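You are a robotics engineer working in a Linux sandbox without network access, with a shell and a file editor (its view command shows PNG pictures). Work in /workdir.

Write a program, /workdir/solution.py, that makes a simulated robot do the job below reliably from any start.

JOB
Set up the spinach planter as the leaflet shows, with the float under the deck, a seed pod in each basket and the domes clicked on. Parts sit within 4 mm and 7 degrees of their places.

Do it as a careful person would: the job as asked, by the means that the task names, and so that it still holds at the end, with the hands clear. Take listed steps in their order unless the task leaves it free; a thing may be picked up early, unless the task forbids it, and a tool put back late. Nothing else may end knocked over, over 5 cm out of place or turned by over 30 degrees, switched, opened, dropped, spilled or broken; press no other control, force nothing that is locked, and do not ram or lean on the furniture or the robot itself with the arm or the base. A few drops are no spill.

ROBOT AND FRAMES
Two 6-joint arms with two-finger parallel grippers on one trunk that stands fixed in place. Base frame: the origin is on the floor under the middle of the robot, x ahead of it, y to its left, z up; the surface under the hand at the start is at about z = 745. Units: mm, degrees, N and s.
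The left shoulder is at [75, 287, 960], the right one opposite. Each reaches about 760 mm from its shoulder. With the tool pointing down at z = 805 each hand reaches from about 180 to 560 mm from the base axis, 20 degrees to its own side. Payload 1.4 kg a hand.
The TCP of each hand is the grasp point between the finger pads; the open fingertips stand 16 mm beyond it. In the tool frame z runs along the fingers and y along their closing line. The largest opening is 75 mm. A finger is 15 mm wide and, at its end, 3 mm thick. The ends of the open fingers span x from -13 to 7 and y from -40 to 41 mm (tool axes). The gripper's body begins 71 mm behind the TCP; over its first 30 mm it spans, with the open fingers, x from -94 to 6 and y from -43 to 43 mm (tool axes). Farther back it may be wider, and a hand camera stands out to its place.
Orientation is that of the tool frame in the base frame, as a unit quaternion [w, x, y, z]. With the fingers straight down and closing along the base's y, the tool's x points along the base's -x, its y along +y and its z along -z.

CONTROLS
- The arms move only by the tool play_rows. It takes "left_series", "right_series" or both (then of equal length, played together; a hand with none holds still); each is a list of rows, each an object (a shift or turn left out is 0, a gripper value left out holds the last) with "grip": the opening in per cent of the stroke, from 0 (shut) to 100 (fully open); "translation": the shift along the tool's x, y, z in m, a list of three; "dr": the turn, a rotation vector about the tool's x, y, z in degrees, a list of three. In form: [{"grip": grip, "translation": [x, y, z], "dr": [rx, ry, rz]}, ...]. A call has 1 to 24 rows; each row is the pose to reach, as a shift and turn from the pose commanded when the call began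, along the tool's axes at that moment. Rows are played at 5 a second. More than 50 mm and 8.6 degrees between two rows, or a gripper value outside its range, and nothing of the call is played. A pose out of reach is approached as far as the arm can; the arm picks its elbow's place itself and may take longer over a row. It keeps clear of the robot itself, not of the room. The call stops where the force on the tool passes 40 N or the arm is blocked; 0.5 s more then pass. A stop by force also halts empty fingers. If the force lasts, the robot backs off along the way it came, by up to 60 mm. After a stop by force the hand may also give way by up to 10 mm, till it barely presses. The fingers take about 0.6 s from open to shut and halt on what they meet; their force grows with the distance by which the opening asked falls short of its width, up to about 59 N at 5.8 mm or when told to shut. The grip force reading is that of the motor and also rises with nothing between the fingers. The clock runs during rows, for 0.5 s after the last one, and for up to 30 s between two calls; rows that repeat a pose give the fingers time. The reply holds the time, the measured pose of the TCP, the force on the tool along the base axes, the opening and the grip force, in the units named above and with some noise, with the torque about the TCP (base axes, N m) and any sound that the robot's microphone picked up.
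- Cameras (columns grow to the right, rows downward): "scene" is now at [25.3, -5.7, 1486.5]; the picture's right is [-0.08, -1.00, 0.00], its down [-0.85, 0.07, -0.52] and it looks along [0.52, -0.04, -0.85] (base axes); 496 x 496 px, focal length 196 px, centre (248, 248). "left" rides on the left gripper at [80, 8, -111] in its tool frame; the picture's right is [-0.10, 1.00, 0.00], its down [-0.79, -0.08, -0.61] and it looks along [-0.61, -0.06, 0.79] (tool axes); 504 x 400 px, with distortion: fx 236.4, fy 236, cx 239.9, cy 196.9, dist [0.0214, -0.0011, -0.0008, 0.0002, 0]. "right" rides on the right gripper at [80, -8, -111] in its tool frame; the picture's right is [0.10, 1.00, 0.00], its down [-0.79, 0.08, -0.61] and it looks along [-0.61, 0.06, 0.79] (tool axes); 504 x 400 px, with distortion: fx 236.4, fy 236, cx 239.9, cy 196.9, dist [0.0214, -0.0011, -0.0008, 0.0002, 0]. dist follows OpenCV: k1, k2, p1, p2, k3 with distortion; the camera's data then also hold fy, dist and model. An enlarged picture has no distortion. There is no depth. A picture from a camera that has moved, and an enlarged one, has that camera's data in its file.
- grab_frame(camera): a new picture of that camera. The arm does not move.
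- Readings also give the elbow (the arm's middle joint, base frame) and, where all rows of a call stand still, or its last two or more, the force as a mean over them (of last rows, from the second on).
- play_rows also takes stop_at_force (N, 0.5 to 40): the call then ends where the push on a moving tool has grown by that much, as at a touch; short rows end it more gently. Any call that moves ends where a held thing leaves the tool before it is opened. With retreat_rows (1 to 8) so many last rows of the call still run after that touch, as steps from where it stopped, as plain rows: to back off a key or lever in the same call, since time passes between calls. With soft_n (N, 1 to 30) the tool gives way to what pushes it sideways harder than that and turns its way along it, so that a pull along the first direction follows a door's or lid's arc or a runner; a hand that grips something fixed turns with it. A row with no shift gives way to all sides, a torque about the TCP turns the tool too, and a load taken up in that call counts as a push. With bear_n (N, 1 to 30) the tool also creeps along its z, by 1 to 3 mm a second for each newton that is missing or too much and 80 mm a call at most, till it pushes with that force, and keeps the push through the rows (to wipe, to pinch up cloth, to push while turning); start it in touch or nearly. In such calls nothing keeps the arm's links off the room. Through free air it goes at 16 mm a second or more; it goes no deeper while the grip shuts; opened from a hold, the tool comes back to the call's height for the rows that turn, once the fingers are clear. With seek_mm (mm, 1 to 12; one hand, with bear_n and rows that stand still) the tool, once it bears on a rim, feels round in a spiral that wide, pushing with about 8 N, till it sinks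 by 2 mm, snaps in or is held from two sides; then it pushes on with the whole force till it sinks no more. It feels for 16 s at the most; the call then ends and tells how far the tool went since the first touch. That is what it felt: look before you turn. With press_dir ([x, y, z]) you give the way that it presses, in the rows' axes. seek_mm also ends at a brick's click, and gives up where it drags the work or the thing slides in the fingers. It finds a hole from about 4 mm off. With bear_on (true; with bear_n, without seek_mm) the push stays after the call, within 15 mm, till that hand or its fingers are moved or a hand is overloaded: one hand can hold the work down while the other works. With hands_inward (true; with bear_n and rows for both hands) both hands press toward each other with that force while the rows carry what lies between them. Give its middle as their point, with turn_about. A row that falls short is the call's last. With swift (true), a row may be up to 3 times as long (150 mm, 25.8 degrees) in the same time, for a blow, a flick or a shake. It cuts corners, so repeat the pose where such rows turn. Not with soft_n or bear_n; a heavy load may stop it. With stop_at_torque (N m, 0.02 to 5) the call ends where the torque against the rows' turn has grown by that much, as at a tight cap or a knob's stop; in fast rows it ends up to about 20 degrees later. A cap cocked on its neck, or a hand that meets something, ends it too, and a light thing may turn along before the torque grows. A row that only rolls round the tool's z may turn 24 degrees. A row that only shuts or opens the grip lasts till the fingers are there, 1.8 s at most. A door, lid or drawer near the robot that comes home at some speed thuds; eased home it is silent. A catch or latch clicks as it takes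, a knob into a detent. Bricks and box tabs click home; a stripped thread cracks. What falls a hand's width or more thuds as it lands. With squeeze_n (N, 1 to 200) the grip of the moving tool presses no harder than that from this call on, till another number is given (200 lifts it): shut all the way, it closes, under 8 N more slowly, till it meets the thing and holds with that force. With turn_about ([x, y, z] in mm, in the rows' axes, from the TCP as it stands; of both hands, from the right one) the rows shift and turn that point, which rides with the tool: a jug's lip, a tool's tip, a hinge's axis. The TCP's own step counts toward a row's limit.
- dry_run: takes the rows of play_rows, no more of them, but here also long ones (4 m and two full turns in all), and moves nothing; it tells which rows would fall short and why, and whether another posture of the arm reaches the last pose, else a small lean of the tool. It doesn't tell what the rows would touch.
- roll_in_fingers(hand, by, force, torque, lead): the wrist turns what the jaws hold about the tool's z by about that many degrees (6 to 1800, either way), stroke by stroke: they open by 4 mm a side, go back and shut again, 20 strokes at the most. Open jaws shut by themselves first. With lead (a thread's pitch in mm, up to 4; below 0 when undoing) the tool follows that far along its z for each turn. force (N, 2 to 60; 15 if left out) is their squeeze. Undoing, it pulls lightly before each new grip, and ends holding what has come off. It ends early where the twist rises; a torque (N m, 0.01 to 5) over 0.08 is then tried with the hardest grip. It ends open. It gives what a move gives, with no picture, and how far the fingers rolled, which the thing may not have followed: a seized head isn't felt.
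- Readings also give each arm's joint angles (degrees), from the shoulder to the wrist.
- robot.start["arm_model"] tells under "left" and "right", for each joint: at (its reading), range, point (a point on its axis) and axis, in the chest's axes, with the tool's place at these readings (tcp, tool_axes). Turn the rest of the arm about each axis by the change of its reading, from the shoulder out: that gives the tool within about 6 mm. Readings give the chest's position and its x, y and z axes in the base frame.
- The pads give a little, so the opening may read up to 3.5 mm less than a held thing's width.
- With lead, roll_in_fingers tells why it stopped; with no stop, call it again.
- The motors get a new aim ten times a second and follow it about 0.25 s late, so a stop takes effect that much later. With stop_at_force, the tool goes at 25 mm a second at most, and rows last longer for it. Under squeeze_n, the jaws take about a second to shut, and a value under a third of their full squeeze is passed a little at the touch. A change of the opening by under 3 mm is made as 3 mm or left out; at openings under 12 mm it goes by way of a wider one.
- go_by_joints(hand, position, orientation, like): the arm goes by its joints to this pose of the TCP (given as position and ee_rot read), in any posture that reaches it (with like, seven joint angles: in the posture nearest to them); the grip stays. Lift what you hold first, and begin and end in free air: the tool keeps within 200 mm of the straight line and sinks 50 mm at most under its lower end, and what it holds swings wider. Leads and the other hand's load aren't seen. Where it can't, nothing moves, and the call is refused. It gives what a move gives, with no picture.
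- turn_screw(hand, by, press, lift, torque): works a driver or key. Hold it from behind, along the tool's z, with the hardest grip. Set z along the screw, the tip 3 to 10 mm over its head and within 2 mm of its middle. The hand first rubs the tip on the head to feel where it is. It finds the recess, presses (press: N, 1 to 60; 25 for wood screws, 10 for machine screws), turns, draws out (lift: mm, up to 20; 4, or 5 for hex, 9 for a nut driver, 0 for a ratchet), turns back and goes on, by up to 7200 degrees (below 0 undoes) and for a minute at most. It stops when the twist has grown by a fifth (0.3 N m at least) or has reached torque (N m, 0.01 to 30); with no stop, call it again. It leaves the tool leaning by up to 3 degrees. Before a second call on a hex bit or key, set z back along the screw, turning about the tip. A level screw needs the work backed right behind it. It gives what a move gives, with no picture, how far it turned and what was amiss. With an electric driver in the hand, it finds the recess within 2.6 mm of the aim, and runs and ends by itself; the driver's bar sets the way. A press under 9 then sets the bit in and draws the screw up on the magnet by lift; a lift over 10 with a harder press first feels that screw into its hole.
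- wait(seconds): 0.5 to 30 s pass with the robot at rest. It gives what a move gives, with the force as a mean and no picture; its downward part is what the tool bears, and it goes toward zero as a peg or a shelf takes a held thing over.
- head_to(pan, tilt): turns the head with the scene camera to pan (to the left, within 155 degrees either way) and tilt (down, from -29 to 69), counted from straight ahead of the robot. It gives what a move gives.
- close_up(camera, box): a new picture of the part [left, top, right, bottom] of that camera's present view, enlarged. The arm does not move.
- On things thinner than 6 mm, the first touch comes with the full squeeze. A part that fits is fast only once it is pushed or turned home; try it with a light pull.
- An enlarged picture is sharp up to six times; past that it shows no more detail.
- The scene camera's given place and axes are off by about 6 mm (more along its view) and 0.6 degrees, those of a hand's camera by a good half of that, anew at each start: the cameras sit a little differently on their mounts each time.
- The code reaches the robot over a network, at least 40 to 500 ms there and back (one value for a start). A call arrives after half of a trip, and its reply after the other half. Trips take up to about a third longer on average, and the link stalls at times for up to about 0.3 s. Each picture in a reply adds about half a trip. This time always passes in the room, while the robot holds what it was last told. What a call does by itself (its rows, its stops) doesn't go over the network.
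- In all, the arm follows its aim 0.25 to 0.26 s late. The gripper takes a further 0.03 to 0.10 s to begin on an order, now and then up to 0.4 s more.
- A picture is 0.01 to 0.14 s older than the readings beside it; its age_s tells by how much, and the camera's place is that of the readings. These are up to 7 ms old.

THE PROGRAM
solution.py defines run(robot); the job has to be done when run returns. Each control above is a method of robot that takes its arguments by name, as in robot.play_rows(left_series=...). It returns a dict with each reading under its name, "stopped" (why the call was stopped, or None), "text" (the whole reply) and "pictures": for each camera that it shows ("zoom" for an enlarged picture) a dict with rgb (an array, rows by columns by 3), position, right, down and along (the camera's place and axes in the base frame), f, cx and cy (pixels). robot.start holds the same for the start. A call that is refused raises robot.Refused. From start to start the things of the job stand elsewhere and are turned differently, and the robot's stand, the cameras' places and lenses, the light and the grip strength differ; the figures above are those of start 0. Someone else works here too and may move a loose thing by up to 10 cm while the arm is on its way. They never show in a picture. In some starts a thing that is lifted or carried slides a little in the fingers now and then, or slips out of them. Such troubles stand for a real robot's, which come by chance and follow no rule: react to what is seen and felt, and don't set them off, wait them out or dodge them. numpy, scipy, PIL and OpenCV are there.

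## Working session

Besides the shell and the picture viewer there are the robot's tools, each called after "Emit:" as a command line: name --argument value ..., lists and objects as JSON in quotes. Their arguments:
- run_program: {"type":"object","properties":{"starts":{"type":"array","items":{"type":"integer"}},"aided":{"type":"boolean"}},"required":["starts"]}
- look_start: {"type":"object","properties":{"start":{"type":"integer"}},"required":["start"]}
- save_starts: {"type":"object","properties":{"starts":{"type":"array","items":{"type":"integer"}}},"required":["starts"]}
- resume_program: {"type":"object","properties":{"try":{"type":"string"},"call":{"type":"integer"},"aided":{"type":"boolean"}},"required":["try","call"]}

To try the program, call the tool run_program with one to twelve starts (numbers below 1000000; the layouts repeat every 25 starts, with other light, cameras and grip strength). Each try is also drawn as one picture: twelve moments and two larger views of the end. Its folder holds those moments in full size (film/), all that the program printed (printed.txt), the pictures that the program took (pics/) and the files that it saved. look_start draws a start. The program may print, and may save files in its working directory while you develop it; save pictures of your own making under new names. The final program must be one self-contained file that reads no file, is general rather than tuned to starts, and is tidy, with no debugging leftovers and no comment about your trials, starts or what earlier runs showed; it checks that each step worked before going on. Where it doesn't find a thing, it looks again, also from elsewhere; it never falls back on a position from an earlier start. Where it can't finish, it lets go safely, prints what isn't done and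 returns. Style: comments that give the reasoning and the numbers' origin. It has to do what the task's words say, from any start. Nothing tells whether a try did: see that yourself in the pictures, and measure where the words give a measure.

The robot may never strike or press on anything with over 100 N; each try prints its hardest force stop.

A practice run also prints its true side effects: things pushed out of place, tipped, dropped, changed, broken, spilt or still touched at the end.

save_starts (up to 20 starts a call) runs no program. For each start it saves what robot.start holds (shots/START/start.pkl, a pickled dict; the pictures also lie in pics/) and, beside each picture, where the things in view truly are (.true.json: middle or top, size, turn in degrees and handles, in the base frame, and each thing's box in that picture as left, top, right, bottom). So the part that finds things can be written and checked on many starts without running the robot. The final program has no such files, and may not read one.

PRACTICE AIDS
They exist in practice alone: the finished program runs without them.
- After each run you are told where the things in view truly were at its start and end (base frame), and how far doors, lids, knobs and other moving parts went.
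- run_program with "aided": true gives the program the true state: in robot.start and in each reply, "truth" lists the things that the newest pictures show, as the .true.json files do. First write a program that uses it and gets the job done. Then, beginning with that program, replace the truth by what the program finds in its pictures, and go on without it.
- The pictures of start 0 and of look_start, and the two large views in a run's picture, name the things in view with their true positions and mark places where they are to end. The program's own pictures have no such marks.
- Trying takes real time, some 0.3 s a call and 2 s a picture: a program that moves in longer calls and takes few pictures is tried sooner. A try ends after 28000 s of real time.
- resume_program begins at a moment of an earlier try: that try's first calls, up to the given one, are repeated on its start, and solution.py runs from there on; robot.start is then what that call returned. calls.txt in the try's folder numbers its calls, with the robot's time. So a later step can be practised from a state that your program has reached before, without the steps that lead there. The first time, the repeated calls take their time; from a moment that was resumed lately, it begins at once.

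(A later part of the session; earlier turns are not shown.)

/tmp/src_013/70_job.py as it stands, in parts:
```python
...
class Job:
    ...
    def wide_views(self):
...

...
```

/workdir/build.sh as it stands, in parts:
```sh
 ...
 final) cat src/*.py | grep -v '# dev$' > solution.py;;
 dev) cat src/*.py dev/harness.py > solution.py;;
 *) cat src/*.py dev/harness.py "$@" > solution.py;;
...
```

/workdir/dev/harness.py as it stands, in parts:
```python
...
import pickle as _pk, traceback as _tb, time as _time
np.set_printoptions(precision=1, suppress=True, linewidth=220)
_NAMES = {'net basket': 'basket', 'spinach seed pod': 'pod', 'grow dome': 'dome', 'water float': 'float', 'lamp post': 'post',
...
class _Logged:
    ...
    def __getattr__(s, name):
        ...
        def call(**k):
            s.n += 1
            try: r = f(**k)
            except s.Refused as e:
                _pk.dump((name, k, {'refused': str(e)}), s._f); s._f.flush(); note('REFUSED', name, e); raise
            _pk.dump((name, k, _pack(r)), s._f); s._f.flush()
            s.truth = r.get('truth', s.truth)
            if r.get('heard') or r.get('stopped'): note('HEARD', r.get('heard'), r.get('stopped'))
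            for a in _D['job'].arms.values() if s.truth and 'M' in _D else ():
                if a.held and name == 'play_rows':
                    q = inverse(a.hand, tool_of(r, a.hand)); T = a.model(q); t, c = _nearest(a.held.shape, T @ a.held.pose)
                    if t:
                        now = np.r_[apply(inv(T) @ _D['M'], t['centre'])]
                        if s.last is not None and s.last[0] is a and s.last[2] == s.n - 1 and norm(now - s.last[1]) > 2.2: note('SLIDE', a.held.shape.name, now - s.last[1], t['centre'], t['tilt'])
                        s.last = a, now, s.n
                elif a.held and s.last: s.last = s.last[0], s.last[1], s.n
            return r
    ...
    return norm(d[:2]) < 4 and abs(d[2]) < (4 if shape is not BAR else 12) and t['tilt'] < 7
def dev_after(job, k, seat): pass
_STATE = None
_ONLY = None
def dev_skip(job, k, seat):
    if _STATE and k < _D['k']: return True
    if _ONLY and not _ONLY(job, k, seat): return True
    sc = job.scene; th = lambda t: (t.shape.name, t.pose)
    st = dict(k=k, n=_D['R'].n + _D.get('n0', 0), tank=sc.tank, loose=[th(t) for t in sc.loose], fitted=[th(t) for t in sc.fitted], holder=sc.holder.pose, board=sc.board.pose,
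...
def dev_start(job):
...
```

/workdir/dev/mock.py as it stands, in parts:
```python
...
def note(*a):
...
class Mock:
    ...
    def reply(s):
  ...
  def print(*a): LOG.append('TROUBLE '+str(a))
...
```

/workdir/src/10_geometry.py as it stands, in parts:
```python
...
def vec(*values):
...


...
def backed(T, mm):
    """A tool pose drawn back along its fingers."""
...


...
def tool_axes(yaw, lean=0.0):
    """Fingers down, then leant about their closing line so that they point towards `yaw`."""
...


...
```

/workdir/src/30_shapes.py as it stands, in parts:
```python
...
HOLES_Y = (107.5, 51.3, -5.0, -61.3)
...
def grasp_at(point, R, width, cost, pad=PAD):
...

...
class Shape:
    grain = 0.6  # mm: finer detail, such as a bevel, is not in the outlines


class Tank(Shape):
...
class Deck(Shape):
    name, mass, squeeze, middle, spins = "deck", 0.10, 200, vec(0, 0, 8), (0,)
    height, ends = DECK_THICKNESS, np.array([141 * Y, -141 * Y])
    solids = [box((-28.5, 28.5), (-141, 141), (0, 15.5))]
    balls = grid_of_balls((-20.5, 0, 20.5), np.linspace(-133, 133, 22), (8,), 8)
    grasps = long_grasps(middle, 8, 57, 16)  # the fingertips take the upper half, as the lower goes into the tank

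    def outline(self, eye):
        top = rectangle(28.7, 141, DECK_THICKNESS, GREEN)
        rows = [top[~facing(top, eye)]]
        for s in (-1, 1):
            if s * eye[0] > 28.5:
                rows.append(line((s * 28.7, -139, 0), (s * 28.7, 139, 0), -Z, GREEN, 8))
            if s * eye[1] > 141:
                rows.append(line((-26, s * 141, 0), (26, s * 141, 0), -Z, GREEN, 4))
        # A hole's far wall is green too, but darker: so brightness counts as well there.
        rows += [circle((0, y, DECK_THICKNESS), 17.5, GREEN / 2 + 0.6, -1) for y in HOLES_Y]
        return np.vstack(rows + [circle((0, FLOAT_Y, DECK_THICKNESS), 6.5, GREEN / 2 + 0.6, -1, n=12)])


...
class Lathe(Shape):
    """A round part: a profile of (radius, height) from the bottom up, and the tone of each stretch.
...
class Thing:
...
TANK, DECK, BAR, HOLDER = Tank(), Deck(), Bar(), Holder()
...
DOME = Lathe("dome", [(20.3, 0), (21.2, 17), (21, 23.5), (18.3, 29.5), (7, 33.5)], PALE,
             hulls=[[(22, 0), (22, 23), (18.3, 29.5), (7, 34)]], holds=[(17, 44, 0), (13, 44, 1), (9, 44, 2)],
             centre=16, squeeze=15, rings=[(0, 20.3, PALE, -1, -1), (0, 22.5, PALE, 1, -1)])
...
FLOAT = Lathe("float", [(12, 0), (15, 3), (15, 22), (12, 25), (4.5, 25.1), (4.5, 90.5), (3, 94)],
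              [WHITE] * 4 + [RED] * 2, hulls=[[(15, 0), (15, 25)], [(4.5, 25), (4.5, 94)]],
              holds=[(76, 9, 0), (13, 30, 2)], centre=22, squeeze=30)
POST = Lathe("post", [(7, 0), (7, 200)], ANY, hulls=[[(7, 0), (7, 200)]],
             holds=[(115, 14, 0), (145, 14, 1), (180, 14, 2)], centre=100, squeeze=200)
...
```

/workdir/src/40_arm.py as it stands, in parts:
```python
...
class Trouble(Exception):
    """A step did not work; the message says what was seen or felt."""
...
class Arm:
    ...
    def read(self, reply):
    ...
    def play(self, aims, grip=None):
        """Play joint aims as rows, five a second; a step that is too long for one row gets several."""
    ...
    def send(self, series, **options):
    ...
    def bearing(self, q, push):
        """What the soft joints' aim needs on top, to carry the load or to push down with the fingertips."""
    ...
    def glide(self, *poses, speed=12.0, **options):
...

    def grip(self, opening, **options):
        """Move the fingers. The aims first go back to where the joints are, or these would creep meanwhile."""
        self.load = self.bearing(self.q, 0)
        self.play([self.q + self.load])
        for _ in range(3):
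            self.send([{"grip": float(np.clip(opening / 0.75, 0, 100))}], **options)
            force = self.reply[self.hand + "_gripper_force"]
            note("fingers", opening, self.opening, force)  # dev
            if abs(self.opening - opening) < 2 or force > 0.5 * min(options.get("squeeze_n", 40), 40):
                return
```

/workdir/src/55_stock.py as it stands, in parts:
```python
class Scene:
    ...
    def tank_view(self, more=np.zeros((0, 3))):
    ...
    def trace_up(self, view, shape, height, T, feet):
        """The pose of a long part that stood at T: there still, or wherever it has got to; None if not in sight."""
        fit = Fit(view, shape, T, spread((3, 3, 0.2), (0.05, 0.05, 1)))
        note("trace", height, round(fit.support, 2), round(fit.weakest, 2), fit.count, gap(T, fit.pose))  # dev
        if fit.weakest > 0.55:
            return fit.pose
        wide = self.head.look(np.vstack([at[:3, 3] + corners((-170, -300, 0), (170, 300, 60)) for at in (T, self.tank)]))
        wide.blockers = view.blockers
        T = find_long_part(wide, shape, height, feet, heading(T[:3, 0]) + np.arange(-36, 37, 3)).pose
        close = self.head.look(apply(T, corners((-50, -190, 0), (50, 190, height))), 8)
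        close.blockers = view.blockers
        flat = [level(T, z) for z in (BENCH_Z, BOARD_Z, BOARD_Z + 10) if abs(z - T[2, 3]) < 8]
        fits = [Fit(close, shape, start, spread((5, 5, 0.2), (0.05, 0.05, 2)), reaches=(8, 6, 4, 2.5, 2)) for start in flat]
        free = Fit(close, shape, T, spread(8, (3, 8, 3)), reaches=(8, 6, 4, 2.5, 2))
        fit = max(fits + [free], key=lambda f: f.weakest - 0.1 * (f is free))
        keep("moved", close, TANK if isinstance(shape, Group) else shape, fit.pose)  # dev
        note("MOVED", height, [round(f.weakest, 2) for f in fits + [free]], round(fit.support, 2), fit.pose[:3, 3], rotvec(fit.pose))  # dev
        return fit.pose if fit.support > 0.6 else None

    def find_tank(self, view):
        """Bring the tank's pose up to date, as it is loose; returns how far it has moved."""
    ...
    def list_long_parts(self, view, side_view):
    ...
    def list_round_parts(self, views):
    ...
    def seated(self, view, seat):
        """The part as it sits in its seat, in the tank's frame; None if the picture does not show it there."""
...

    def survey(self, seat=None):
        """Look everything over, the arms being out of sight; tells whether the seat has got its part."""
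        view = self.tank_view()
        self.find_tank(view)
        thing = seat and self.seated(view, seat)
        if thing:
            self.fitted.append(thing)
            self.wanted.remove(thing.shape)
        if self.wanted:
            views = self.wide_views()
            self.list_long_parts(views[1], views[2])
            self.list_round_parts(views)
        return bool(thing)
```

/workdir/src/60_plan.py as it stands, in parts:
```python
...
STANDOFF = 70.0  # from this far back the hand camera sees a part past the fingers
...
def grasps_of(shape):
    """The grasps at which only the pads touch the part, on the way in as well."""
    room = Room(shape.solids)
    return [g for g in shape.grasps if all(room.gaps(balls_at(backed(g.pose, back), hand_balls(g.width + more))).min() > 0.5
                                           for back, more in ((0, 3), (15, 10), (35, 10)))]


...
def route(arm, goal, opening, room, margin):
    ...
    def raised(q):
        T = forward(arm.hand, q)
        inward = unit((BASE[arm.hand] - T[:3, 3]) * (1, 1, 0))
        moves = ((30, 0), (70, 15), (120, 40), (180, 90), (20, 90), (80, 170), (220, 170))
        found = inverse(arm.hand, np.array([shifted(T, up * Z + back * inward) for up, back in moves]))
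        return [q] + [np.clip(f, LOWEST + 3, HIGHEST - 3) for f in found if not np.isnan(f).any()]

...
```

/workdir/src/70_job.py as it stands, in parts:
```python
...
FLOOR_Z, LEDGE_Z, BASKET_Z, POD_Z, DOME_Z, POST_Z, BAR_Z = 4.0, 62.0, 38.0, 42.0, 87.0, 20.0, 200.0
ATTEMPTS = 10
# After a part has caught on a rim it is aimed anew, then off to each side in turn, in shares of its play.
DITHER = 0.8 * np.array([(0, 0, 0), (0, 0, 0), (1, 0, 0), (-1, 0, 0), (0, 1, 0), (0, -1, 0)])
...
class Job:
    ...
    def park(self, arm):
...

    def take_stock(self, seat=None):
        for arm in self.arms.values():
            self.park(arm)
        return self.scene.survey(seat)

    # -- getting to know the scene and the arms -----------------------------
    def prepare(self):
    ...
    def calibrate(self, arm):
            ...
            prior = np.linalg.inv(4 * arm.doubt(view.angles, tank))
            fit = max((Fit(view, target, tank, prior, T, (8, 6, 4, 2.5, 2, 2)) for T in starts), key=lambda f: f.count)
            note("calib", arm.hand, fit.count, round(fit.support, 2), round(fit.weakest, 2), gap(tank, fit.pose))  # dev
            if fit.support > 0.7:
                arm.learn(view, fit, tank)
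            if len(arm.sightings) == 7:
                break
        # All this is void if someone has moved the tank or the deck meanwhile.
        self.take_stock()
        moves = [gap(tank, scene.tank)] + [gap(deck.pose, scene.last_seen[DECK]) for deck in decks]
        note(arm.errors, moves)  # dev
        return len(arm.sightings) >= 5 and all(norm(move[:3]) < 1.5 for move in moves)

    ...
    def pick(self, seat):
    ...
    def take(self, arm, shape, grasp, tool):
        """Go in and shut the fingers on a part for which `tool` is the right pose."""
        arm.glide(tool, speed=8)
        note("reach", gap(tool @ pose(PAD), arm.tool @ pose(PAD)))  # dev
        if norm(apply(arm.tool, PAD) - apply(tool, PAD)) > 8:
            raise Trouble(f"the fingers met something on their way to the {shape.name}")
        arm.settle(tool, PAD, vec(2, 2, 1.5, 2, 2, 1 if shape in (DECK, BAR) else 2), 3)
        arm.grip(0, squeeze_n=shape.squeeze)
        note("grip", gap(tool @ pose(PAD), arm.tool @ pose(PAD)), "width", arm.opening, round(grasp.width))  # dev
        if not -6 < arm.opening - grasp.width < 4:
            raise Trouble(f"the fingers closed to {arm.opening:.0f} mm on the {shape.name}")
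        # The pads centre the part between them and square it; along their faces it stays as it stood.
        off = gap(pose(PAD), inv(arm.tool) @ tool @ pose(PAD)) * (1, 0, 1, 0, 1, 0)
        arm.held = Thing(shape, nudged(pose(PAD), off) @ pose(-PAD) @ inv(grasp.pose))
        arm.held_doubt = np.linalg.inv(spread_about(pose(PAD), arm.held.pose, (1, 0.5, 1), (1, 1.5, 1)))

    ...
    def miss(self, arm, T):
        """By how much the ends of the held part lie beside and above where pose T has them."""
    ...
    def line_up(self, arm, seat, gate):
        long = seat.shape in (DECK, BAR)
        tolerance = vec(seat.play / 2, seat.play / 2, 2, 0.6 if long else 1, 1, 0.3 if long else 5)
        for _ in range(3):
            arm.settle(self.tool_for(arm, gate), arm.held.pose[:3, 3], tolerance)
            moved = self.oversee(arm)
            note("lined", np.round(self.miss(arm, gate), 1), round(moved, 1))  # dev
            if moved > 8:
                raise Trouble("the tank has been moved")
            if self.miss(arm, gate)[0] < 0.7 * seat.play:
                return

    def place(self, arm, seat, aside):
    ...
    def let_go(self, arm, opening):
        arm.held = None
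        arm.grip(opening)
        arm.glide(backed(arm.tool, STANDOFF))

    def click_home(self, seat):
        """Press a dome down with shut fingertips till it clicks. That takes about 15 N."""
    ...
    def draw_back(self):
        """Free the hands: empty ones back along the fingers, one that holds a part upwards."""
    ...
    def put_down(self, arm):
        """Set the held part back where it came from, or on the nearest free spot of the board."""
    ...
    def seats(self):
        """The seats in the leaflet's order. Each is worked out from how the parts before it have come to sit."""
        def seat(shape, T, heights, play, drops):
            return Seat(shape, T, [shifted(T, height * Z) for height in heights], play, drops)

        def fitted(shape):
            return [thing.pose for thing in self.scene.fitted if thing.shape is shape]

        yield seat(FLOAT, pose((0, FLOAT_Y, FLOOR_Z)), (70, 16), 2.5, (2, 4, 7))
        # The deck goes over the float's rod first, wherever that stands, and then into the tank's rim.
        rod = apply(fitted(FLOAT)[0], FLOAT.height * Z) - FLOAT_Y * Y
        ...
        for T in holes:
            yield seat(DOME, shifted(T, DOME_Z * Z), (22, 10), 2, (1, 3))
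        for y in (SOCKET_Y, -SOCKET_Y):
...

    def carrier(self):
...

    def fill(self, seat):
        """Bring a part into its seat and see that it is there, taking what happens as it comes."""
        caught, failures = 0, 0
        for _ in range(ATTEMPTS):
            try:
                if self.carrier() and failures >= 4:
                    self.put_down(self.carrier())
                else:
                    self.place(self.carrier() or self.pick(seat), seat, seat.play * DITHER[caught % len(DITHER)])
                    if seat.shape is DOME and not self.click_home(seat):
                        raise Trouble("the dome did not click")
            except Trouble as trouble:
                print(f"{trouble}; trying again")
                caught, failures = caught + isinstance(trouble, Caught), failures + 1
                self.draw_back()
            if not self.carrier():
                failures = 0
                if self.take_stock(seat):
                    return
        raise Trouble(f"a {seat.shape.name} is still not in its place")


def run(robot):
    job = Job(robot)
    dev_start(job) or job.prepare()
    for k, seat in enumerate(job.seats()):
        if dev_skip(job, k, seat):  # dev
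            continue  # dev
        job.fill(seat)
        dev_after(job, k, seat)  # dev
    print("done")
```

```bash
cd /workdir && cat src/50_scene.py dev/kept.py dev/trace.py dev/logs.py dev/base.py dev/mock.py; ls runs pics | head -100
```

```text
# ---------------------------------------------------------------------------
# Finding things in pictures
# ---------------------------------------------------------------------------
WORK_LOW, WORK_HIGH = vec(130, -760), vec(800, 760)  # the part of the bench that the hands can reach


def corners(low, high):
    return box(*zip(low, high)).points


def level(T, z):
    return pose((T[0, 3], T[1, 3], z), turn(Z * heading(T[:3, 0])))


def disc(diameter):
    return cv2.getStructuringElement(cv2.MORPH_ELLIPSE, (2 * int(diameter / 2) + 1,) * 2)


def top_view(view, T, low, high, mm):
    """The picture as if seen square on to the x-y plane of T; rows run along x, columns along y."""
    x, y = np.meshgrid(np.arange(low[0], high[0], mm), np.arange(low[1], high[1], mm), indexing="ij")
    return view.colours(view.project(apply(T, np.stack([x, y, 0 * x], -1))))


def find_long_part(view, shape, height, feet, yaws):
    """The best fit of a long, level part anywhere on the bench, by the edges of its face at `height`.

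    feet lists the levels on which it may stand.
    """
    mm, found = 2.0, []
    rows = shape.outline(vec(0, 0, 2000))
    rows = rows[abs(rows[:, 2] - height) < 6]
    plain = copy(view)
    plain.smooth = np.where(view.silhouette(view.blockers)[..., None], np.median(view.smooth, (0, 1)), view.smooth)
    for foot in feet:
        image, layers = logs(top_view(plain, pose((foot + height) * Z), WORK_LOW, WORK_HIGH, mm)), []
        for tone in np.unique(rows[:, 9:12], axis=0):
            layer = cv2.GaussianBlur(image @ tone.astype(np.float32), (0, 0), 1.0)
            layers.append((rows[(rows[:, 9:12] == tone).all(1)], np.tanh(np.maximum(layer - np.median(layer), 0) / 0.6)))
        for yaw in yaws:
            R, score = turn(Z * yaw), 0
            half = (abs(rows[:, :3] @ R.T).max(0)[:2] / mm).astype(int) + 4
            for some, layer in layers:
                mask = np.zeros(2 * half + 1, np.float32)
                for side in (-1, 1):
                    at = np.round((some[:, :3] - side * 3.2 * some[:, 6:9]) @ R.T / mm).astype(int)[:, :2] + half
                    np.add.at(mask, tuple(at.T), side / len(rows))
                score = score + cv2.matchTemplate(layer.astype(np.float32), mask, cv2.TM_CCORR)
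            best = np.unravel_index(score.argmax(), score.shape)
            found.append((score.max(), pose(np.r_[WORK_LOW + (best + half) * mm, foot], R)))
    found.sort(key=lambda f: -f[0])
    fits = [Fit(view, shape, T, spread((20, 20, 8), (tilt, tilt, 4)), reaches=(8, 6, 4, 2.5, 2))
            for _, T in found[:3] for tilt in (0.6, 8)]
    return max(fits, key=lambda f: f.count * (1 + f.weakest))


def find_holder(view, tank):
    """The best fit of the holder with its posts, anywhere on the board."""
    kit, found = Group([(HOLDER, np.eye(4))] + [(POST, T) for T in HOLDER.holes]), []
    shifts = np.array([(x, y, 0) for x in range(-200, 200, 3) for y in range(-51, 51, 3)], float)
    for y in range(-400, 401, 100):
        T = tank @ pose((90, y, 0))
        score = scan(view, kit, T, shifts)
        found.append(Fit(view, kit, shifted(T, shifts[score.argmax()]), spread((5, 5, 1), (0.3, 0.3, 2))))
    return max(found, key=lambda f: f.count)


class Board:
    """The board under the tank, whose edges show as thin dark lines, and the bench round it."""

    def __init__(self, views, tank):
        low, high, across, along = vec(-200, -520), vec(250, 520), 0, 0
        for view in views:
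            grey = logs(top_view(view, tank, low, high, 1.0)).mean(-1)
            dark = cv2.GaussianBlur(grey, (0, 0), 3.0) - grey
            across = np.maximum(across, np.median(dark[150:430], 0))
            along = np.maximum(along, np.percentile(np.diff(grey[:, 160:880], axis=0), 25, axis=1))
        width = int(2 * BOARD_HALF[1])
        y = low[1] + (across[:-width] + across[width:]).argmax() + BOARD_HALF[1]
        # The front edge is the last step up from the shaded front face before the tank's own.
        x = low[0] + 100 + along[100:150].argmax() + BOARD_HALF[0]
        self.pose = tank @ pose((x, y, 0))
        self.solids = [box((0, 2000), (-2000, 2000), (0, BENCH_Z)),
                       box(*zip(-BOARD_HALF, BOARD_HALF), (-20, 0)).at(self.pose)]

    def inside(self, points):
        """How far points lie within the board's outline."""
        return (BOARD_HALF - abs(apply(inv(self.pose), points)[..., :2])).min(-1)

    def rests(self, shape, R, view, pixel):
        """The poses of a part with axes R and its middle at a pixel: on the board, on the bench, or
        tipped over the edge between. The edge is known to about 4 mm. Each comes with its tilt's doubt."""
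        high, low = (standing(shape, R, view, pixel, z) for z in (BOARD_Z, BENCH_Z))
        skin = apply(low, shape.skin)
        foot, middle = skin[skin[:, 2] < BENCH_Z + 4], apply(standing(shape, R, view, pixel, BENCH_Z + 5), shape.middle)
        poses = [(high, 1.0)] * bool(self.inside(apply(high, shape.middle)) > -4)
        poses += [(low, 1.0)] * bool(self.inside(skin[skin[:, 2] < BOARD_Z]).max() < 4)
        local = apply(inv(self.pose), middle)[:2]
        k = (BOARD_HALF - abs(local)).argmin()
        outward = self.pose[:3, k] * np.sign(local[k])
        span = np.ptp(foot @ outward)
        if span > 30 and -span / 2 - 4 < self.inside(middle) < 4:
            tip = turn(np.cross(Z, outward) * np.degrees(np.arcsin((BOARD_Z - BENCH_Z) / (0.88 * span))))
            poses.append((standing(shape, tip @ R, view, pixel, BENCH_Z), 4.0))
        return poses or [(low, 3.0)]


def standing(shape, R, view, pixel, ground):
    """The pose of a round part with axes R that touches the ground and has its middle at a pixel."""
    height = -((shape.skin - shape.middle) @ R[2]).min()
    return pose(view.on_plane(pixel, ground + height) - R @ shape.middle, R)


# How each round part can come to rest: the angles of its axis from the vertical.
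POSTURES = {BASKET: (0, 180, 75), POD: (0, 180, 84), DOME: (0, 180), FLOAT: (0, 99), POST: (0, 90)}


class Search:
    """The loose round parts that a view shows on the wood.

    Each pixel's colour, compared with the wood round it, speaks for or against each kind of part.
    Silhouettes in every posture are matched to that; the best are then fitted to the edges.
    """

    def __init__(self, view, board, known):
        self.view, self.board = view, board
        pixels = np.stack(np.meshgrid(np.arange(view.size[0]), np.arange(view.size[1])), -1)
        self.ground = view.on_plane(pixels, BOARD_Z)
        down = view.ray(pixels)[..., 2] < -0.2
        self.mm = view.scale(view.on_plane(view.size * (0.5, 0.4), BOARD_Z + 20))  # pixels per mm
        covered = cv2.dilate(view.silhouette(known + view.fingers), disc(5 * self.mm)) > 0
        rgb = logs(view.smooth)
        features = np.stack([rgb[..., 1], rgb[..., 0] - rgb[..., 1], rgb[..., 1] - rgb[..., 2]], -1)
        wood = down & ~covered & (features[..., 1] > 0.18) & (features[..., 2] > 0.08)
        usual = np.median(features[wood], 0) if wood.any() else vec(4.7, 0.35, 0.4)
        off = features - usual
        wood &= (abs(off[..., 1]) < 0.17) & ((off[..., 0] > -0.2) | (off[..., 2] > -0.1))
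        weight = wood.astype(np.float32) + 1e-3
        blur = (int(70 * self.mm) | 1,) * 2
        local = cv2.blur(np.float32(off * wood[..., None]), blur) / cv2.blur(weight, blur)[..., None]
        bright, red, yellow = np.moveaxis(off - local, -1, 0)
        # Against the wood, in log units: pods and baskets are 0.3 to 0.9 darker and 0.25 less yellow
        # (shadows keep their yellow), domes and white are 0.25 less red, the float's rod 0.7 more.
        dark = np.minimum((-yellow - 0.09) / 0.08, (-bright - 0.12) / 0.15)
        pale = np.minimum((-red - 0.13) / 0.06, (bright + 0.35) / 0.15)
        rod, white = (red - 0.25) / 0.12, np.minimum(pale, bright / 0.1 + 0.5)
        # The evidence for each of a shape's solids; blobs in the last one start the search.
        self.evidence = {BASKET: [dark, dark], POD: [np.minimum(dark, (red + 0.26) / 0.05)], DOME: [pale], POST: [pale],
                         FLOAT: [np.maximum(white, -0.4), rod]}
        self.evidence = {shape: np.float32(np.clip(e, -1, 1)) for shape, e in self.evidence.items()}
        self.other = ~wood & ~covered & down
        # The bench ends 60 mm before the board, and the floor beyond it is dark too.
        self.open = np.ones_like(covered)
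        self.close(covered | ~down | (self.ground[..., 0] < board.pose[0, 3] - BOARD_HALF[0] - 50))

    def close(self, pixels):
        """Leave out pixels that are hidden or explained; they count a little against any part."""
        self.open &= ~pixels
        for layers in self.evidence.values():
            layers[:, pixels] = -0.2

    def all(self, shapes):
        """Every part in view as (shape, pose, quality), the plainest first."""
        found = []
        for kinds, size in (((FLOAT,), 3), ((BASKET, POD), 15), ((DOME,), 24), ((POST,), 8)):
            if set(kinds) & set(shapes):
                seeds = cv2.blur(self.evidence[kinds[0]][-1], (int(size * self.mm) | 1,) * 2)
                seeds *= ((self.ground[..., :2] > WORK_LOW) & (self.ground[..., :2] < WORK_HIGH)).all(-1)
                for _ in range(14):
                    _, top, _, seed = cv2.minMaxLoc(seeds * self.open)
                    if top < 0.45:
                        break
                    best = self.explain(kinds, vec(*seed))
                    cv2.circle(seeds, seed, int(20 * self.mm), 0, -1)
                    if best and best[2] > 0.5:
                        found.append(best)
                        self.close(cv2.dilate(self.view.silhouette(placed(*best[:2])), disc(3 * self.mm)) > 0)
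        return found

    def explain(self, shapes, seed):
        """The shape, pose and quality that best account for the blob at this pixel."""
        matches = []
        for shape in shapes:
            for tilt in POSTURES[shape]:
                yaws = range(0, 360, 12 if shape.height < 90 else 6) if tilt % 180 else (0,)
                tried = [self.match(shape, turn(Z * yaw) @ turn(Y * tilt), seed) for yaw in yaws]
                tried.sort(key=lambda m: -m[0])
                matches += tried[:1] + [m for m in tried if m[2][:, 2] @ tried[0][2][:, 2] < 0][:1]
        most = max(m[0] for m in matches)
        fits = [self.refine(shape, *rest) for gain, shape, R, pixel in matches if gain > max(0.55 * most, 0)
                for rest in self.board.rests(shape, R, self.view, pixel)]
        return max(fits, key=lambda f: f[2], default=None)

    def match(self, shape, R, seed):
        """How much evidence a silhouette can cover near the seed, and the pixel of its middle then."""
        T = standing(shape, R, self.view, seed, (BOARD_Z + BENCH_Z) / 2)
        pixels = self.view.project(apply(T, shape.skin[::5]))
        corner = np.floor(pixels.min(0)) - 3
        size = np.minimum(np.ceil(pixels.max(0)) + 4 - corner, 400)
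        masks = np.float32(self.masks(shape, T, size, corner))
        reach = int(min(0.75 * shape.height * self.view.scale(apply(T, shape.middle)), 150))
        gain = sum(cv2.matchTemplate(self.cut(evidence, corner - reach, size + 2 * reach), mask, cv2.TM_CCORR)
                   for evidence, mask in zip(self.evidence[shape], masks))
        # The silhouette has to cover the seed.
        covers = self.cut(masks.sum(0)[::-1, ::-1], corner + size - 1 - seed - reach, gain.shape[::-1], 0.0)
        _, top, _, at = cv2.minMaxLoc(np.where(covers > 0, gain, -1e9))
        return top, shape, R, seed + at - reach

    def masks(self, shape, T, *window):
        """The pixels of each of a shape's solids; the last one counts where they overlap."""
        masks = [self.view.silhouette([solid], *window) for solid in placed(shape, T)]
        return [mask > masks[-1] for mask in masks[:-1]] + [masks[-1] > 0]

    def cut(self, image, corner, size, outside=-0.2):
        """A window of an image; what lies outside the picture counts a little against."""
        move = np.float32([[1, 0, -corner[0]], [0, 1, -corner[1]]])
        return cv2.warpAffine(image, move, tuple(int(v) for v in size), flags=cv2.INTER_NEAREST, borderValue=outside)

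    def refine(self, shape, T, tilt):
        """Fit the edges, with the part resting on the ground; the quality is 1 for a perfect match."""
        view, pivot = self.view, pose(apply(T, shape.middle), turn(Z * heading(T[:3, 2])))
        fit = Fit(view, shape, T, spread_about(pivot, T, (8, 8, 1 + tilt / 3), (tilt, tilt, 12)), reaches=(6, 4, 3, 2))
        T = fit.pose
        masks = self.masks(shape, T)
        mask = np.uint8(sum(masks))
        rim = (cv2.dilate(mask, disc(8 * self.mm)) > cv2.dilate(mask, disc(2 * self.mm))) & self.open
        inside = (mask > 0) & self.open
        if inside.sum() < 0.5 * mask.sum() or not rim.any() or not view.within(view.project(apply(T, shape.middle)), 12 * self.mm + 4):
            return shape, T, 0.0
        layers = self.evidence[shape]
        agreement = (sum(e[m & inside].sum() for e, m in zip(layers, masks)) / inside.sum() + 1) / 2
        agreement -= (layers[:, rim].max(0) > 0).mean()
        usual = 0.04 * (T[2, 2] > 0.9) - 0.005 * min(fit.surprise, 20)  # most parts stand upright
        return shape, T, float(fit.support + agreement) / 2 + usual

    def clutter(self):
        """Solids for what is wider than any part, such as the leaflet; they are left out of the search."""
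        other = cv2.morphologyEx(np.uint8(self.other & self.open), cv2.MORPH_CLOSE, disc(7 * self.mm))
        wide = cv2.dilate(cv2.erode(other, disc(78 * self.mm)), disc(110 * self.mm)) & other
        count, labels = cv2.connectedComponents(wide)
        solids = []
        for patch in (labels == i for i in range(1, count)):
            points = np.minimum(self.ground[patch][:, :2], WORK_HIGH + 400)
            outline = cv2.approxPolyDP(cv2.convexHull(np.float32(points)), 4, True)[:, 0]
            if patch.sum() > (60 * self.mm) ** 2 and len(outline) > 2 and np.median(self.evidence[BASKET][0][patch]) < 0:
                # A patch that stretches far away from the camera is something upright.
                top = 350 if np.ptp(points[:, 0]) > 260 else 40
                solids.append(Solid([(x, y, BENCH_Z + z) for x, y in outline for z in (0, top)]))
                self.close(patch)
        return solids


class Head:
    """The scene camera. It stays put, and the tank fixes its true pose."""

    def __init__(self, robot):
        self.robot, self.correction = robot, np.eye(4)
        robot.head_to(pan=0, tilt=58)
        robot.wait(seconds=0.5)
        self.whole = View(robot.grab_frame(camera="scene")["pictures"]["scene"])

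    def look(self, points, margin=4):
        view = take(self.robot, "scene", self.whole, points, margin)
        view.pose = self.correction @ view.given
        return view

    def anchor(self, seen, truth):
        self.correction = truth @ inv(seen) @ self.correction
        self.whole.pose = self.correction @ self.whole.given
exec(open('/workdir/dev/base.py').read())
SHAPES={s.name:s for s in (TANK,DECK,BAR,HOLDER,BASKET,POD,DOME,FLOAT,POST)}
NAMES={'net basket':'basket','spinach seed pod':'pod','grow dome':'dome','water float':'float','lamp post':'post','planter deck':'deck','grow light bar':'light bar'}
def kept(run,tags=None,shapes=None):
    L=load(run,False); K=[]
    with open(find(run).replace('log.pkl','keep.pkl'),'rb') as f:
        while True:
            try: k=pickle.load(f)
            except Exception: break
            if (tags and k['tag'] not in tags) or (shapes and k['shape'] not in shapes): continue
            n=k['n']
            while not L[n][2].get('pictures'): n-=1
            p=dict(list(L[n][2]['pictures'].values())[0]); p['rgb']=cv2.imdecode(p['rgb'],1)
            v=k['v']=View(p); v.pose=k['pose']; v.blockers=[Solid(*b) for b in k['blockers']]; k['shape']=SHAPES[k['shape']]; k['truth']=L[n][2].get('truth'); k['run']=run
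            if k['tool'] is not None: v.fingers=[s.at(k['tool']) for s in hand_solids(k['opening'])]
            K.append(k)
    return K
def true_centre(k,T=None):
    sh=k['shape']; T=k['T'] if T is None else T
    c=apply(T,(0,0,{TANK:35,DECK:8,BAR:19}.get(sh) or sh.height/2)); ts=[t for t in k['truth'] or [] if NAMES.get(t['name'])==sh.name]
    if not ts: return c*np.nan,np.nan
    t=min(ts,key=lambda t:norm(apply(k['M'],t['centre'])-c)); return c-apply(k['M'],t['centre']),t['tilt']
def tile(k,T=None,size=300,mm=110,mark=True):
    v=k['v']; T=k['T'] if T is None else T; c=apply(T,k['shape'].middle); s=size/(mm*v.scale(c))
    im=draw(v,[(k['shape'],T)] if mark else [],s); at=(v.project(c)+.5)*s
    im=cv2.getRectSubPix(im,(size,size),tuple(float(round(x)) for x in np.clip(at,0,v.size*s))); cv2.putText(im,'%s %d'%(k['tag'],k['n']),(2,12),0,0.45,(255,255,0)); return im
"""trace.py RUN FROM TO name... : changes of the true poses"""
import sys; sys.path.insert(0,'/workdir/dev')
from logs import *
L=load(sys.argv[1],False); a,b=int(sys.argv[2]),int(sys.argv[3]); seen={}
for i,(n,k,r) in enumerate(L):
    out=[]
    for t in r.get('truth',[]):
        if any(w in t['name'] for w in sys.argv[4:]):
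            key=(t['name'],tuple(t['centre']),t.get('tilt'))
            if key not in seen: out.append('%s %s t%s y%s'%(t['name'].split()[-1],[int(v) for v in t['centre']],t.get('tilt'),t.get('yaw')))
            seen[key]=1
    if a<=i<=b and (out or r.get('stopped')): print(i,n,'%.1f'%r.get('clock',0),'; '.join(out),r.get('stopped') or '')
import pickle,cv2,glob,numpy as np
def find(run):
    f=glob.glob(f'/workdir/runs/{run}*/**/log.pkl',recursive=True); assert len(f)>=1,run; return sorted(f)[0]
def load(run,decode=True):
    out=[]
    with open(find(run),'rb') as f:
        while True:
            try: e=pickle.load(f)
            except Exception: break
            if decode:
                for p in e[2].get('pictures',{}).values(): p['rgb']=cv2.imdecode(p['rgb'],1)
            out.append(e)
    return out
def montage(ims,n,out,size=None):
    if size: ims=[cv2.resize(i,(size,int(size*i.shape[0]/i.shape[1])),interpolation=cv2.INTER_AREA if size<i.shape[1] else cv2.INTER_CUBIC) for i in ims]
    h=max(i.shape[0] for i in ims);w=max(i.shape[1] for i in ims)
    W=np.zeros((h*((len(ims)+n-1)//n),w*min(n,len(ims)),3),np.uint8)
    for k,i in enumerate(ims): W[h*(k//n):h*(k//n)+i.shape[0],w*(k%n):w*(k%n)+i.shape[1]]=i
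    cv2.imwrite('/workdir/pics/'+out,W[:,:,::-1])
import sys,glob; sys.path.insert(0,'/workdir/dev')
from logs import *
for _f in sorted(glob.glob('/workdir/src/*.py')): exec(compile(open(_f).read(),_f,'exec'))
np.set_printoptions(precision=2,suppress=True,linewidth=200)
def rectify(v,origin,a,b,na,nb,s,grid=10):
    # picture of the plane origin + i*a + j*b ; s px per mm; centred
    J,I=np.mgrid[0:int(nb*s),0:int(na*s)]
    P=origin+((I/s-na/2)[...,None])*a+((J/s-nb/2)[...,None])*b
    uv=v.project(P).astype(np.float32)
    im=cv2.remap(v.rgb,uv[...,0],uv[...,1],cv2.INTER_CUBIC)
    for k in range(-int(na/2/grid),int(na/2/grid)+1):
        x=int(round((k*grid+na/2)*s)); cv2.line(im,(x,0),(x,8),(0,255,255),1)
        if k%2==0: cv2.putText(im,str(k*grid),(x-10,20),0,0.35,(0,255,255))
    for k in range(-int(nb/2/grid),int(nb/2/grid)+1):
        y=int(round((k*grid+nb/2)*s)); cv2.line(im,(0,y),(8,y),(0,255,255),1); cv2.putText(im,str(k*grid),(10,y+4),0,0.35,(0,255,255))
    return im
def draw(v,items,scale=2,crop=None,found=True):
    im=cv2.resize(v.rgb,None,fx=scale,fy=scale,interpolation=cv2.INTER_CUBIC)
    allp=[]
    for shape,T in items:
        t=Trace(v,shape,T)
        if len(t.points)==0: continue
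        off,f=t.search(2)
        for p,o,k in zip(t.pixels,off,f):
            c=(0,255,255) if k and abs(o)<1 else (255,0,255)
            cv2.circle(im,tuple(np.round(((p+0.5)*scale-0.5)*8).astype(int).tolist()),8,c,-1,cv2.LINE_AA,3)
        allp.append(t.pixels)
    if crop and allp:
        c=(np.vstack(allp).min(0)+np.vstack(allp).max(0))/2*scale
        im=cv2.getRectSubPix(im,(crop,crop),(float(round(c[0])),float(round(c[1]))))
    return im
exec(open('/workdir/dev/base.py').read())
import json,time
np.set_printoptions(precision=1,suppress=True,linewidth=200)
VERB=False; LOG=[]
def note(*a):
    if VERB or a[0] in('plan','meet','route','touch','place'): LOG.append(' '.join(str(x) for x in a).replace('array',''))
def keep(*a): pass
def off_truth(*a): return ''
SH={'net basket':BASKET,'spinach seed pod':POD,'grow dome':DOME,'water float':FLOAT,'lamp post':POST,'planter deck':DECK,'grow light bar':BAR}
class Mock:
    class Refused(Exception): pass
    def __init__(s,layout):
        s.start=pickle.load(open(f'/workdir/shots/{layout}/start.pkl','rb')); s.T={h:tool_of(s.start,h) for h in HANDS}; s.w={h:75 for h in HANDS}; s.f={h:0 for h in HANDS}; s.width=0; s.calls=0; s.rows=0
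    def reply(s):
        r={'stopped':None,'text':'click','heard':'snap'}; s.calls+=1
        for h in HANDS:
            x,y,z,w=Rotation.from_matrix(s.T[h][:3,:3]).as_quat()
            r.update({h+'_position':s.T[h][:3,3],h+'_ee_rot':[w,x,y,z],h+'_gripper_width':s.w[h],h+'_gripper_force':s.f[h],h+'_force':[0,0,0],h+'_joint angles':[0]*7})
        return r
    def go_by_joints(s,**k): return s.reply()
    def play_rows(s,**k):
        for h in HANDS:
            if h+'_series' in k:
                a=s.job.arms[h]; s.rows+=len(k[h+'_series']); row=k[h+'_series'][-1]
                s.T[h]=forward(h,np.clip(a.q,a.aim-a.load-FRICTION,a.aim-a.load+FRICTION))
                if 'grip' in row: s.w[h]=s.width if 'squeeze_n' in k else row['grip']*.75; s.f[h]=50*('squeeze_n' in k)
        return s.reply()
def layout_things(layout):
    out={}
    for f in glob.glob(f'/workdir/shots/{layout}/pics/*.true.json'):
        for t in json.load(open(f))['things']: out[(t['name'],tuple(t['centre']))]=t
    return list(out.values())
def make(layout,seed=0):
    rng=np.random.default_rng(seed); R=Mock(layout); job=Job(R); R.job=job; ts=layout_things(layout); sc=job.scene=Scene.__new__(Scene)
    d=[t for t in ts if t['name']=='planter deck'][0]; sc.tank=pose((d['centre'][0]-100,d['centre'][1],757)); sc.fitted=[]
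    sc.board=Board.__new__(Board); sc.board.pose=sc.tank@pose((90,0,0))
    sc.board.solids=[box((0,2000),(-2000,2000),(0,BENCH_Z)),box(*zip(-BOARD_HALF,BOARD_HALF),(-20,0)).at(sc.board.pose)]
    sc.clutter=[box((275,480),(-150,150),(-12,340)).at(sc.tank)]
    sc.holder=Thing(HOLDER,sc.tank@pose((200,-285,0))); sc.loose=[Thing(POST,sc.holder.pose@T) for T in HOLDER.holes]
    for t in ts:
        sh=SH.get(t['name'])
        if sh in (DECK,BAR): sc.loose.append(Thing(sh,pose((t['centre'][0],t['centre'][1],t['foot_top_z'][0]))))
        elif sh not in (None,POST):
            Rm=turn(Z*(rng.uniform(0,360) if not 10<t['tilt']<30 else -90))@turn(Y*t['tilt']); T=pose(vec(*t['centre'])-Rm@(sh.height/2*Z),Rm)
            sc.loose.append(Thing(sh,T))
    for h,a in job.arms.items(): a.follow([PARK[h]])
    job.find_again=lambda arm,t:t; job.still_there=job.glance_at_held=lambda *a:None; job.oversee=lambda a:0
    def survey(seat):
        if any('TROUBLE' in l for l in LOG): raise KeyError
        sc.fitted.append(Thing(seat.shape,seat.pose)); return True
    sc.survey=survey
    return R,job
WIDTH={BASKET:43,POD:25,DOME:43,FLOAT:8,POST:13,DECK:56,BAR:47}
if __name__=='__main__':
  _print=print
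  def print(*a): LOG.append('TROUBLE '+str(a))
  V='-v' in sys.argv
  for layout in [int(a) for a in sys.argv[1:] if a!='-v']:
    R,job=make(layout); _print('layout',layout,job.scene.tank[:3,3]); t0=time.time()
    for seat in job.seats():
        LOG=[]; R.width=WIDTH[seat.shape]
        if not any(t.shape is seat.shape for t in job.scene.loose): job.scene.fitted.append(Thing(seat.shape,seat.pose)); continue
        try: job.fill(seat)
        except (Trouble,KeyError) as e:
            LOG.append('FAILED'); job.scene.fitted.append(Thing(seat.shape,seat.pose))
            for a in job.arms.values(): a.held=None
        if V or any('TROUBLE' in l or 'meet' in l for l in LOG): _print('  ',seat.shape.name,*[l[:170] for l in LOG[1:] if V or 'TROUBLE' in l or 'meet' in l][:5 if not V else 20],sep='\n      ' if V else ' | ')
    _print(R.calls,R.rows,round(time.time()-t0))
pics:
a.png
b.png
c.png
m.png
m2.png

runs:
002_start1
003_start1
004_start1
005_start1
005_start5
006_start1
006_start5
007_start10
008_start5
008_start7
009_start106
009_start134
009_start161
009_start27
009_start53
009_start79
010_start0
011_start0
012_start0
012_start10
013_start0
013_start10
013_start3
013_start9
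014_start0
014_start9
```

```bash
cd /workdir && grep -h "=====" runs/014_start9/*/out.txt runs/014_start9/out.txt 2>/dev/null | tail -3; ls runs/014_start9 | head -30; grep -h -E "held|lower|grip|lined" $(find runs/014_start9 -name out.txt) | tail -22 | sed 's/np.float64//g' | cut -c1-230; python3 -c "import numpy; print(numpy.__version__)"; free -m
```

```text
[382] ===== 10 dome cpu 85
[424] ===== 11 dome cpu 89
[464] ===== 12 dome cpu 92
calls.txt
film
film.png
keep.pkl
log.pkl
out.txt
pics
printed.txt
solution.py
state00.pkl
state01.pkl
state02.pkl
state03.pkl
state04.pkl
state05.pkl
state06.pkl
state07.pkl
state08.pkl
state09.pkl
state10.pkl
state11.pkl
state12.pkl
[649] grip [-0.2 -0.3 -1.5  0.  -0.  -0.1] width 42.7 44
[652] held 0.91 0.72 29 0.7 [ 0.4  0.   0.2 -0.1  0.4 -0. ] slid 0.94 0.85 [-1.1  1.4  1.   2.3  6.5  0.4] dome@[ 480. -100.  892.] t1 ERR [66.5 -4.5 30. ] t18
[662] lined [19.8  8.1] 0.1
[669] lined [19.3  7.9] 0.2
[676] lined [18.1  8.6] 0.2
[677] lower [22.6 10.9] [3.1, 0.3, 4.2] dome@[442. -92. 882.] t7 ERR [39.6  2.9 12.9] t19
[680] held 0.94 0.9 31 1.0 [ 0.1  0.4 -0.   0.1  0.6  0. ] slid 1.0 1.0 [-1.3  1.2  0.5  2.5  6.5  0.6] dome@[ 483. -102.  896.] t2 ERR [69.2 -5.2 34. ] t18
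[690] lined [17.2  9.3] 0.3
[697] lined [17.1  9.2] 0.4
[704] lined [17.   9.4] 0.4
[705] lower [24.7 13.9] [3.4, -0.3, 4.7] dome@[444. -95. 885.] t7 ERR [35.6  0.5 21.9] t26
[708] held 0.97 0.95 32 0.4 [-0.   0.2  0.   0.1  0.5  0. ] slid 1.0 1.0 [-1.4  0.8  0.4  2.5  6.3  0.5] dome@[ 482. -102.  895.] t1 ERR [ 58.3 -59.6  34.2] t0
[713] lined [ 0.4 -1.4] 0.4
[714] lower [ 2.6 -0.8] [0.3, -0.3, 0.6] dome@[ 420. -101.  870.] t1 ERR [ -3.  -58.3   8.7] t0
[721] lined [ 0.5 -0.8] 0.4
[722] lower [0.3 3.1] [-1.9, 0.1, 1.2] dome@[ 423. -101.  867.] t2 ERR [ -0.2 -58.7   5.7] t0
[755] grip [ 0.9  0.4 -0.   0.2 -0.8 -0.2] width 43.2 44
[758] held 0.79 0.65 41 4.6 [-1.  -0.2  0.7 -0.6  0.5  0. ] slid 0.91 0.56 [ -0.2  -3.6   2.8 -15.1  -2.2  -0.6] dome@[ 362. -102.  891.] t1 ERR [-2.   2.6  7.5] t176
[768] lined [16.4 11.4] 0.8
[775] lined [16.7 10.9] 1.0
[782] lined [17.8 10.6] 1.1
[783] lower [24.  19.5] [-5.7, 1.1, 13.6] dome@[ 401. -107.  890.] t3 ERR [ 1.5 -2.5  5.5] t168
2.3.5
               total        used        free      shared  buff/cache   available
Mem:            3984         276        3777          13         110        3708
Swap:              0           0           0
```

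```bash
cd /workdir && python3 - <<'P'
import re
def sub(f,a,b,n=1):
    s=open(f).read(); assert a in s,(f,a); open(f,'w').write(s.replace(a,b,n))
sub('src/60_plan.py',"moves = ((30, 0), (70, 15), (120, 40), (180, 90), (20, 90), (80, 170), (220, 170))","moves = ((30, 0), (60, 0), (100, 0), (70, 15), (120, 40), (180, 90), (20, 90), (80, 170), (220, 170))")
sub('src/60_plan.py',"""for back, more in ((0, 3), (15, 10), (35, 10)))]
""","""for back, more in ((0, 3), (15, 10), (35, 10)))] + shape.grasps_within
""")
sub('src/30_shapes.py',"""    grain = 0.6  # mm: finer detail, such as a bevel, is not in the outlines
""","""    grain = 0.6  # mm: finer detail, such as a bevel, is not in the outlines
    grasps_within = []
""")
sub('src/30_shapes.py',"""as the lower goes into the tank
""","""as the lower goes into the tank
    # Where its sides are not free, the fingertips go 8 mm into two holes and pinch the web between them.
    grasps_within = [grasp_at(vec(0, (a + b) / 2, 16), tool_axes(0, lean), 27, 8 + abs(lean - 20) / 5, vec(-3, 0, 9))
                     for a, b in zip(HOLES_Y[1:], HOLES_Y[2:]) for lean in (10, 20, 30)]
""")
sub('src/30_shapes.py',"POST = Lathe(","POST = Lathe(")
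sub('src/50_scene.py',"DOME: (0, 180),","DOME: (0, 180, 90),")
sub('src/55_stock.py',"if fit.weakest > 0.55:","if fit.weakest > 0.35:")
s=open('src/55_stock.py').read()
s=s[:s.index("    def survey(self, seat=None):")]+'''    def check(self, seat=None):
        """Look at the planter, the arms being out of sight; returns the part that sits in the seat, if one does."""
        view = self.tank_view()
        self.find_tank(view)
        return seat and self.seated(view, seat)

    def accept(self, thing):
        self.fitted.append(thing)
        self.wanted.remove(thing.shape)

    def survey(self):
        """List the parts that wait, the arms being out of sight."""
        views = self.wide_views()
        self.list_long_parts(views[1], views[2])
        self.list_round_parts(views)
'''
open('src/55_stock.py','w').write(s)
f='src/70_job.py'
sub(f,'''    def take_stock(self, seat=None):
        for arm in self.arms.values():
            self.park(arm)
        return self.scene.survey(seat)
''','''    def check(self, seat=None):
        for arm in self.arms.values():
            self.park(arm)
        return self.scene.check(seat)
''')
sub(f,"        self.take_stock()\n","        self.check()\n        scene.survey()\n")
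sub(f,"vec(2, 2, 1.5, 2, 2, 1 if shape in (DECK, BAR) else 2), 3)","vec(2.5, 2.5, 2, 3, 3, 1.5 if shape in (DECK, BAR) else 3), 3)")
sub(f,"""            if self.miss(arm, gate)[0] < 0.7 * seat.play:
                return
""","""            if not 0.7 * seat.play < self.miss(arm, gate)[0] < 8:
                break
        if self.miss(arm, gate)[0] > seat.play + 2:
            raise Trouble(f"the {seat.shape.name} does not come into line")
""")
sub(f,"""        arm.held = None
        arm.grip(opening)
        arm.glide(backed(arm.tool, STANDOFF))
""","""        \"\"\"The fingers first open just a little, so that a part that was under strain stays between them.\"\"\"
        arm.held = None
        arm.grip(min(arm.opening + 5, opening), opening)
        arm.glide(backed(arm.tool, STANDOFF))
""")
sub(f,"(22, 10), 2, (1, 3))","(22, 10), 2, (-2, 1))")
s=open(f).read()
s=s[:s.index("    def fill(self, seat):")]+'''    def fill(self, seat):
        """Bring a part into its seat and see that it is there, taking what happens as it comes."""
        caught, failures, clicked = 0, 0, False
        for _ in range(ATTEMPTS):
            try:
                if not self.carrier():
                    thing, failures = self.check(seat), 0
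                    if thing and (clicked or seat.shape is not DOME):
                        return self.scene.accept(thing)
                    clicked = bool(thing) and self.click_home(seat)
                    if thing:
                        continue
                    self.scene.survey()
                    self.pick(seat)
                if failures < 4:
                    self.place(self.carrier(), seat, seat.play * DITHER[caught % len(DITHER)])
                else:
                    self.put_down(self.carrier())
            except Trouble as trouble:
                print(f"{trouble}; trying again")
                caught, failures = caught + isinstance(trouble, Caught), failures + 1
                self.draw_back()
        raise Trouble(f"a {seat.shape.name} is still not in its place")


def run(robot):
    job = Job(robot)
    dev_start(job) or job.prepare()
    for k, seat in enumerate(job.seats()):
        if dev_skip(job, k, seat):  # dev
            continue  # dev
        dev_fill(job, seat)  # dev
        dev_after(job, k, seat)  # dev
    print("done")
'''
open(f,'w').write(s)
sub('src/40_arm.py','''    def grip(self, opening, **options):
        """Move the fingers. The aims first go back to where the joints are, or these would creep meanwhile."""
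        self.load = self.bearing(self.q, 0)
        self.play([self.q + self.load])
        for _ in range(3):
            self.send([{"grip": float(np.clip(opening / 0.75, 0, 100))}], **options)
            force = self.reply[self.hand + "_gripper_force"]
            note("fingers", opening, self.opening, force)  # dev
            if abs(self.opening - opening) < 2 or force > 0.5 * min(options.get("squeeze_n", 40), 40):
                return
''','''    def grip(self, *openings, **options):
        """Move the fingers. The aims first go back to where the joints are, or these would creep meanwhile."""
        self.load = self.bearing(self.q, 0)
        self.play([self.q + self.load])
        for _ in range(3):
            self.send([{"grip": float(np.clip(opening / 0.75, 0, 100))} for opening in openings], **options)
            openings, force = openings[-1:], self.reply[self.hand + "_gripper_force"]
            note("fingers", openings, self.opening, force)  # dev
            if abs(self.opening - openings[0]) < 2 or force > 0.5 * min(options.get("squeeze_n", 40), 40):
                return
''')
h='dev/harness.py'
sub(h,"np.set_printoptions(precision=1, suppress=True, linewidth=220)","np.set_printoptions(precision=1, suppress=True, linewidth=220, legacy='1.25')")
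sub(h,"> 2.2: note('SLIDE'","> 4.5: note('SLIDE'")
sub(h,"def dev_after(job, k, seat): pass","""def dev_after(job, k, seat): pass
def dev_fill(job, seat):
    try: job.fill(seat)
    except Trouble as e:
        print('GAVE UP', e)
        if seat.shape in (DECK, BAR, FLOAT) or job.carrier(): raise
        job.scene.accept(Thing(seat.shape, seat.pose))""")
m='dev/mock.py'
sub(m,"""    def survey(seat):
        if any('TROUBLE' in l for l in LOG): raise KeyError
        sc.fitted.append(Thing(seat.shape,seat.pose)); return True
    sc.survey=survey
""","""    def check(seat):
        if any('TROUBLE' in l for l in LOG): raise KeyError
        return any(l.startswith('place') for l in LOG) and Thing(seat.shape,seat.pose)
    sc.check=check; sc.survey=lambda:None; sc.accept=sc.fitted.append
""")
P
sed -i 's/^ATTEMPTS = 10/ATTEMPTS = 8/' src/70_job.py; python3 dev/mock.py 0 -v | cut -c1-150 | head -24; ./build.sh dev
```

```text
layout 0 [366. -30. 757.]
  
      float
      plan right 1.7 [ 438. -433.  767.] tilt 0 q [-25.  39.  87.  53.   0.  61.] 29 hold [ 0.  0. 76.] 0
      route right 4 [([ 438., -431.,  848.]), ([ 426., -142.,  955.]), ([ 426., -142.,  925.])]
      place q [17. 29. 84. 69. -0. 92.] (np.float64(4.000000000000043), 25)
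      route right 4 [([ 423., -143.,  913.]), ([ 365., -143.,  925.]), ([ 365., -143.,  925.])]
  
      deck
      plan right 4.4 [466. -30. 775.] tilt 0 q [ 36.  62.  54.  61.  -4. -54.] 71 hold [ 0.  0. 16.] 5
      route right 4 [([454., -39., 881.]), ([426., -32., 895.]), ([426., -32., 895.])]
      place q [ 39.  47.  57.  71.  -4. -51.] (np.float64(5.999999999999968), 73)
      route right 4 [([429., -30., 894.]), ([366., -32., 894.]), ([366., -32., 894.])]
  
      basket
      plan left 3.0 [419.  388.  780.5] tilt 0 q [ 23.  41.  94.  50.   8. -58.] 64 hold [ 0.  0. 47.] 10
      route left 4 [([419., 388., 878.]), ([286., -93., 938.]), ([286., -93., 908.])]
      place q [ -52.   35.   81.   61.   10. -112.] (np.float64(9.000000000000036), 60)
      route left 4 [([284., -91., 893.]), ([366., -93., 908.]), ([366., -93., 908.])]
  
      basket
      plan left 2.2 [373.  297.  792.5] tilt 0 q [  7.  23. 119.  38.  -0. -74.] 64 hold [ 0.  0. 47.] 0
      route left 4 [([373., 295., 829.]), ([ 404.,    6., 1166.]), ([425., -38., 907.])]
      place q [-38.  56.  40.  84.   1. -98.] (np.float64(8.999999999999957), 60)
2220 solution.py
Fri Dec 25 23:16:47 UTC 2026
```

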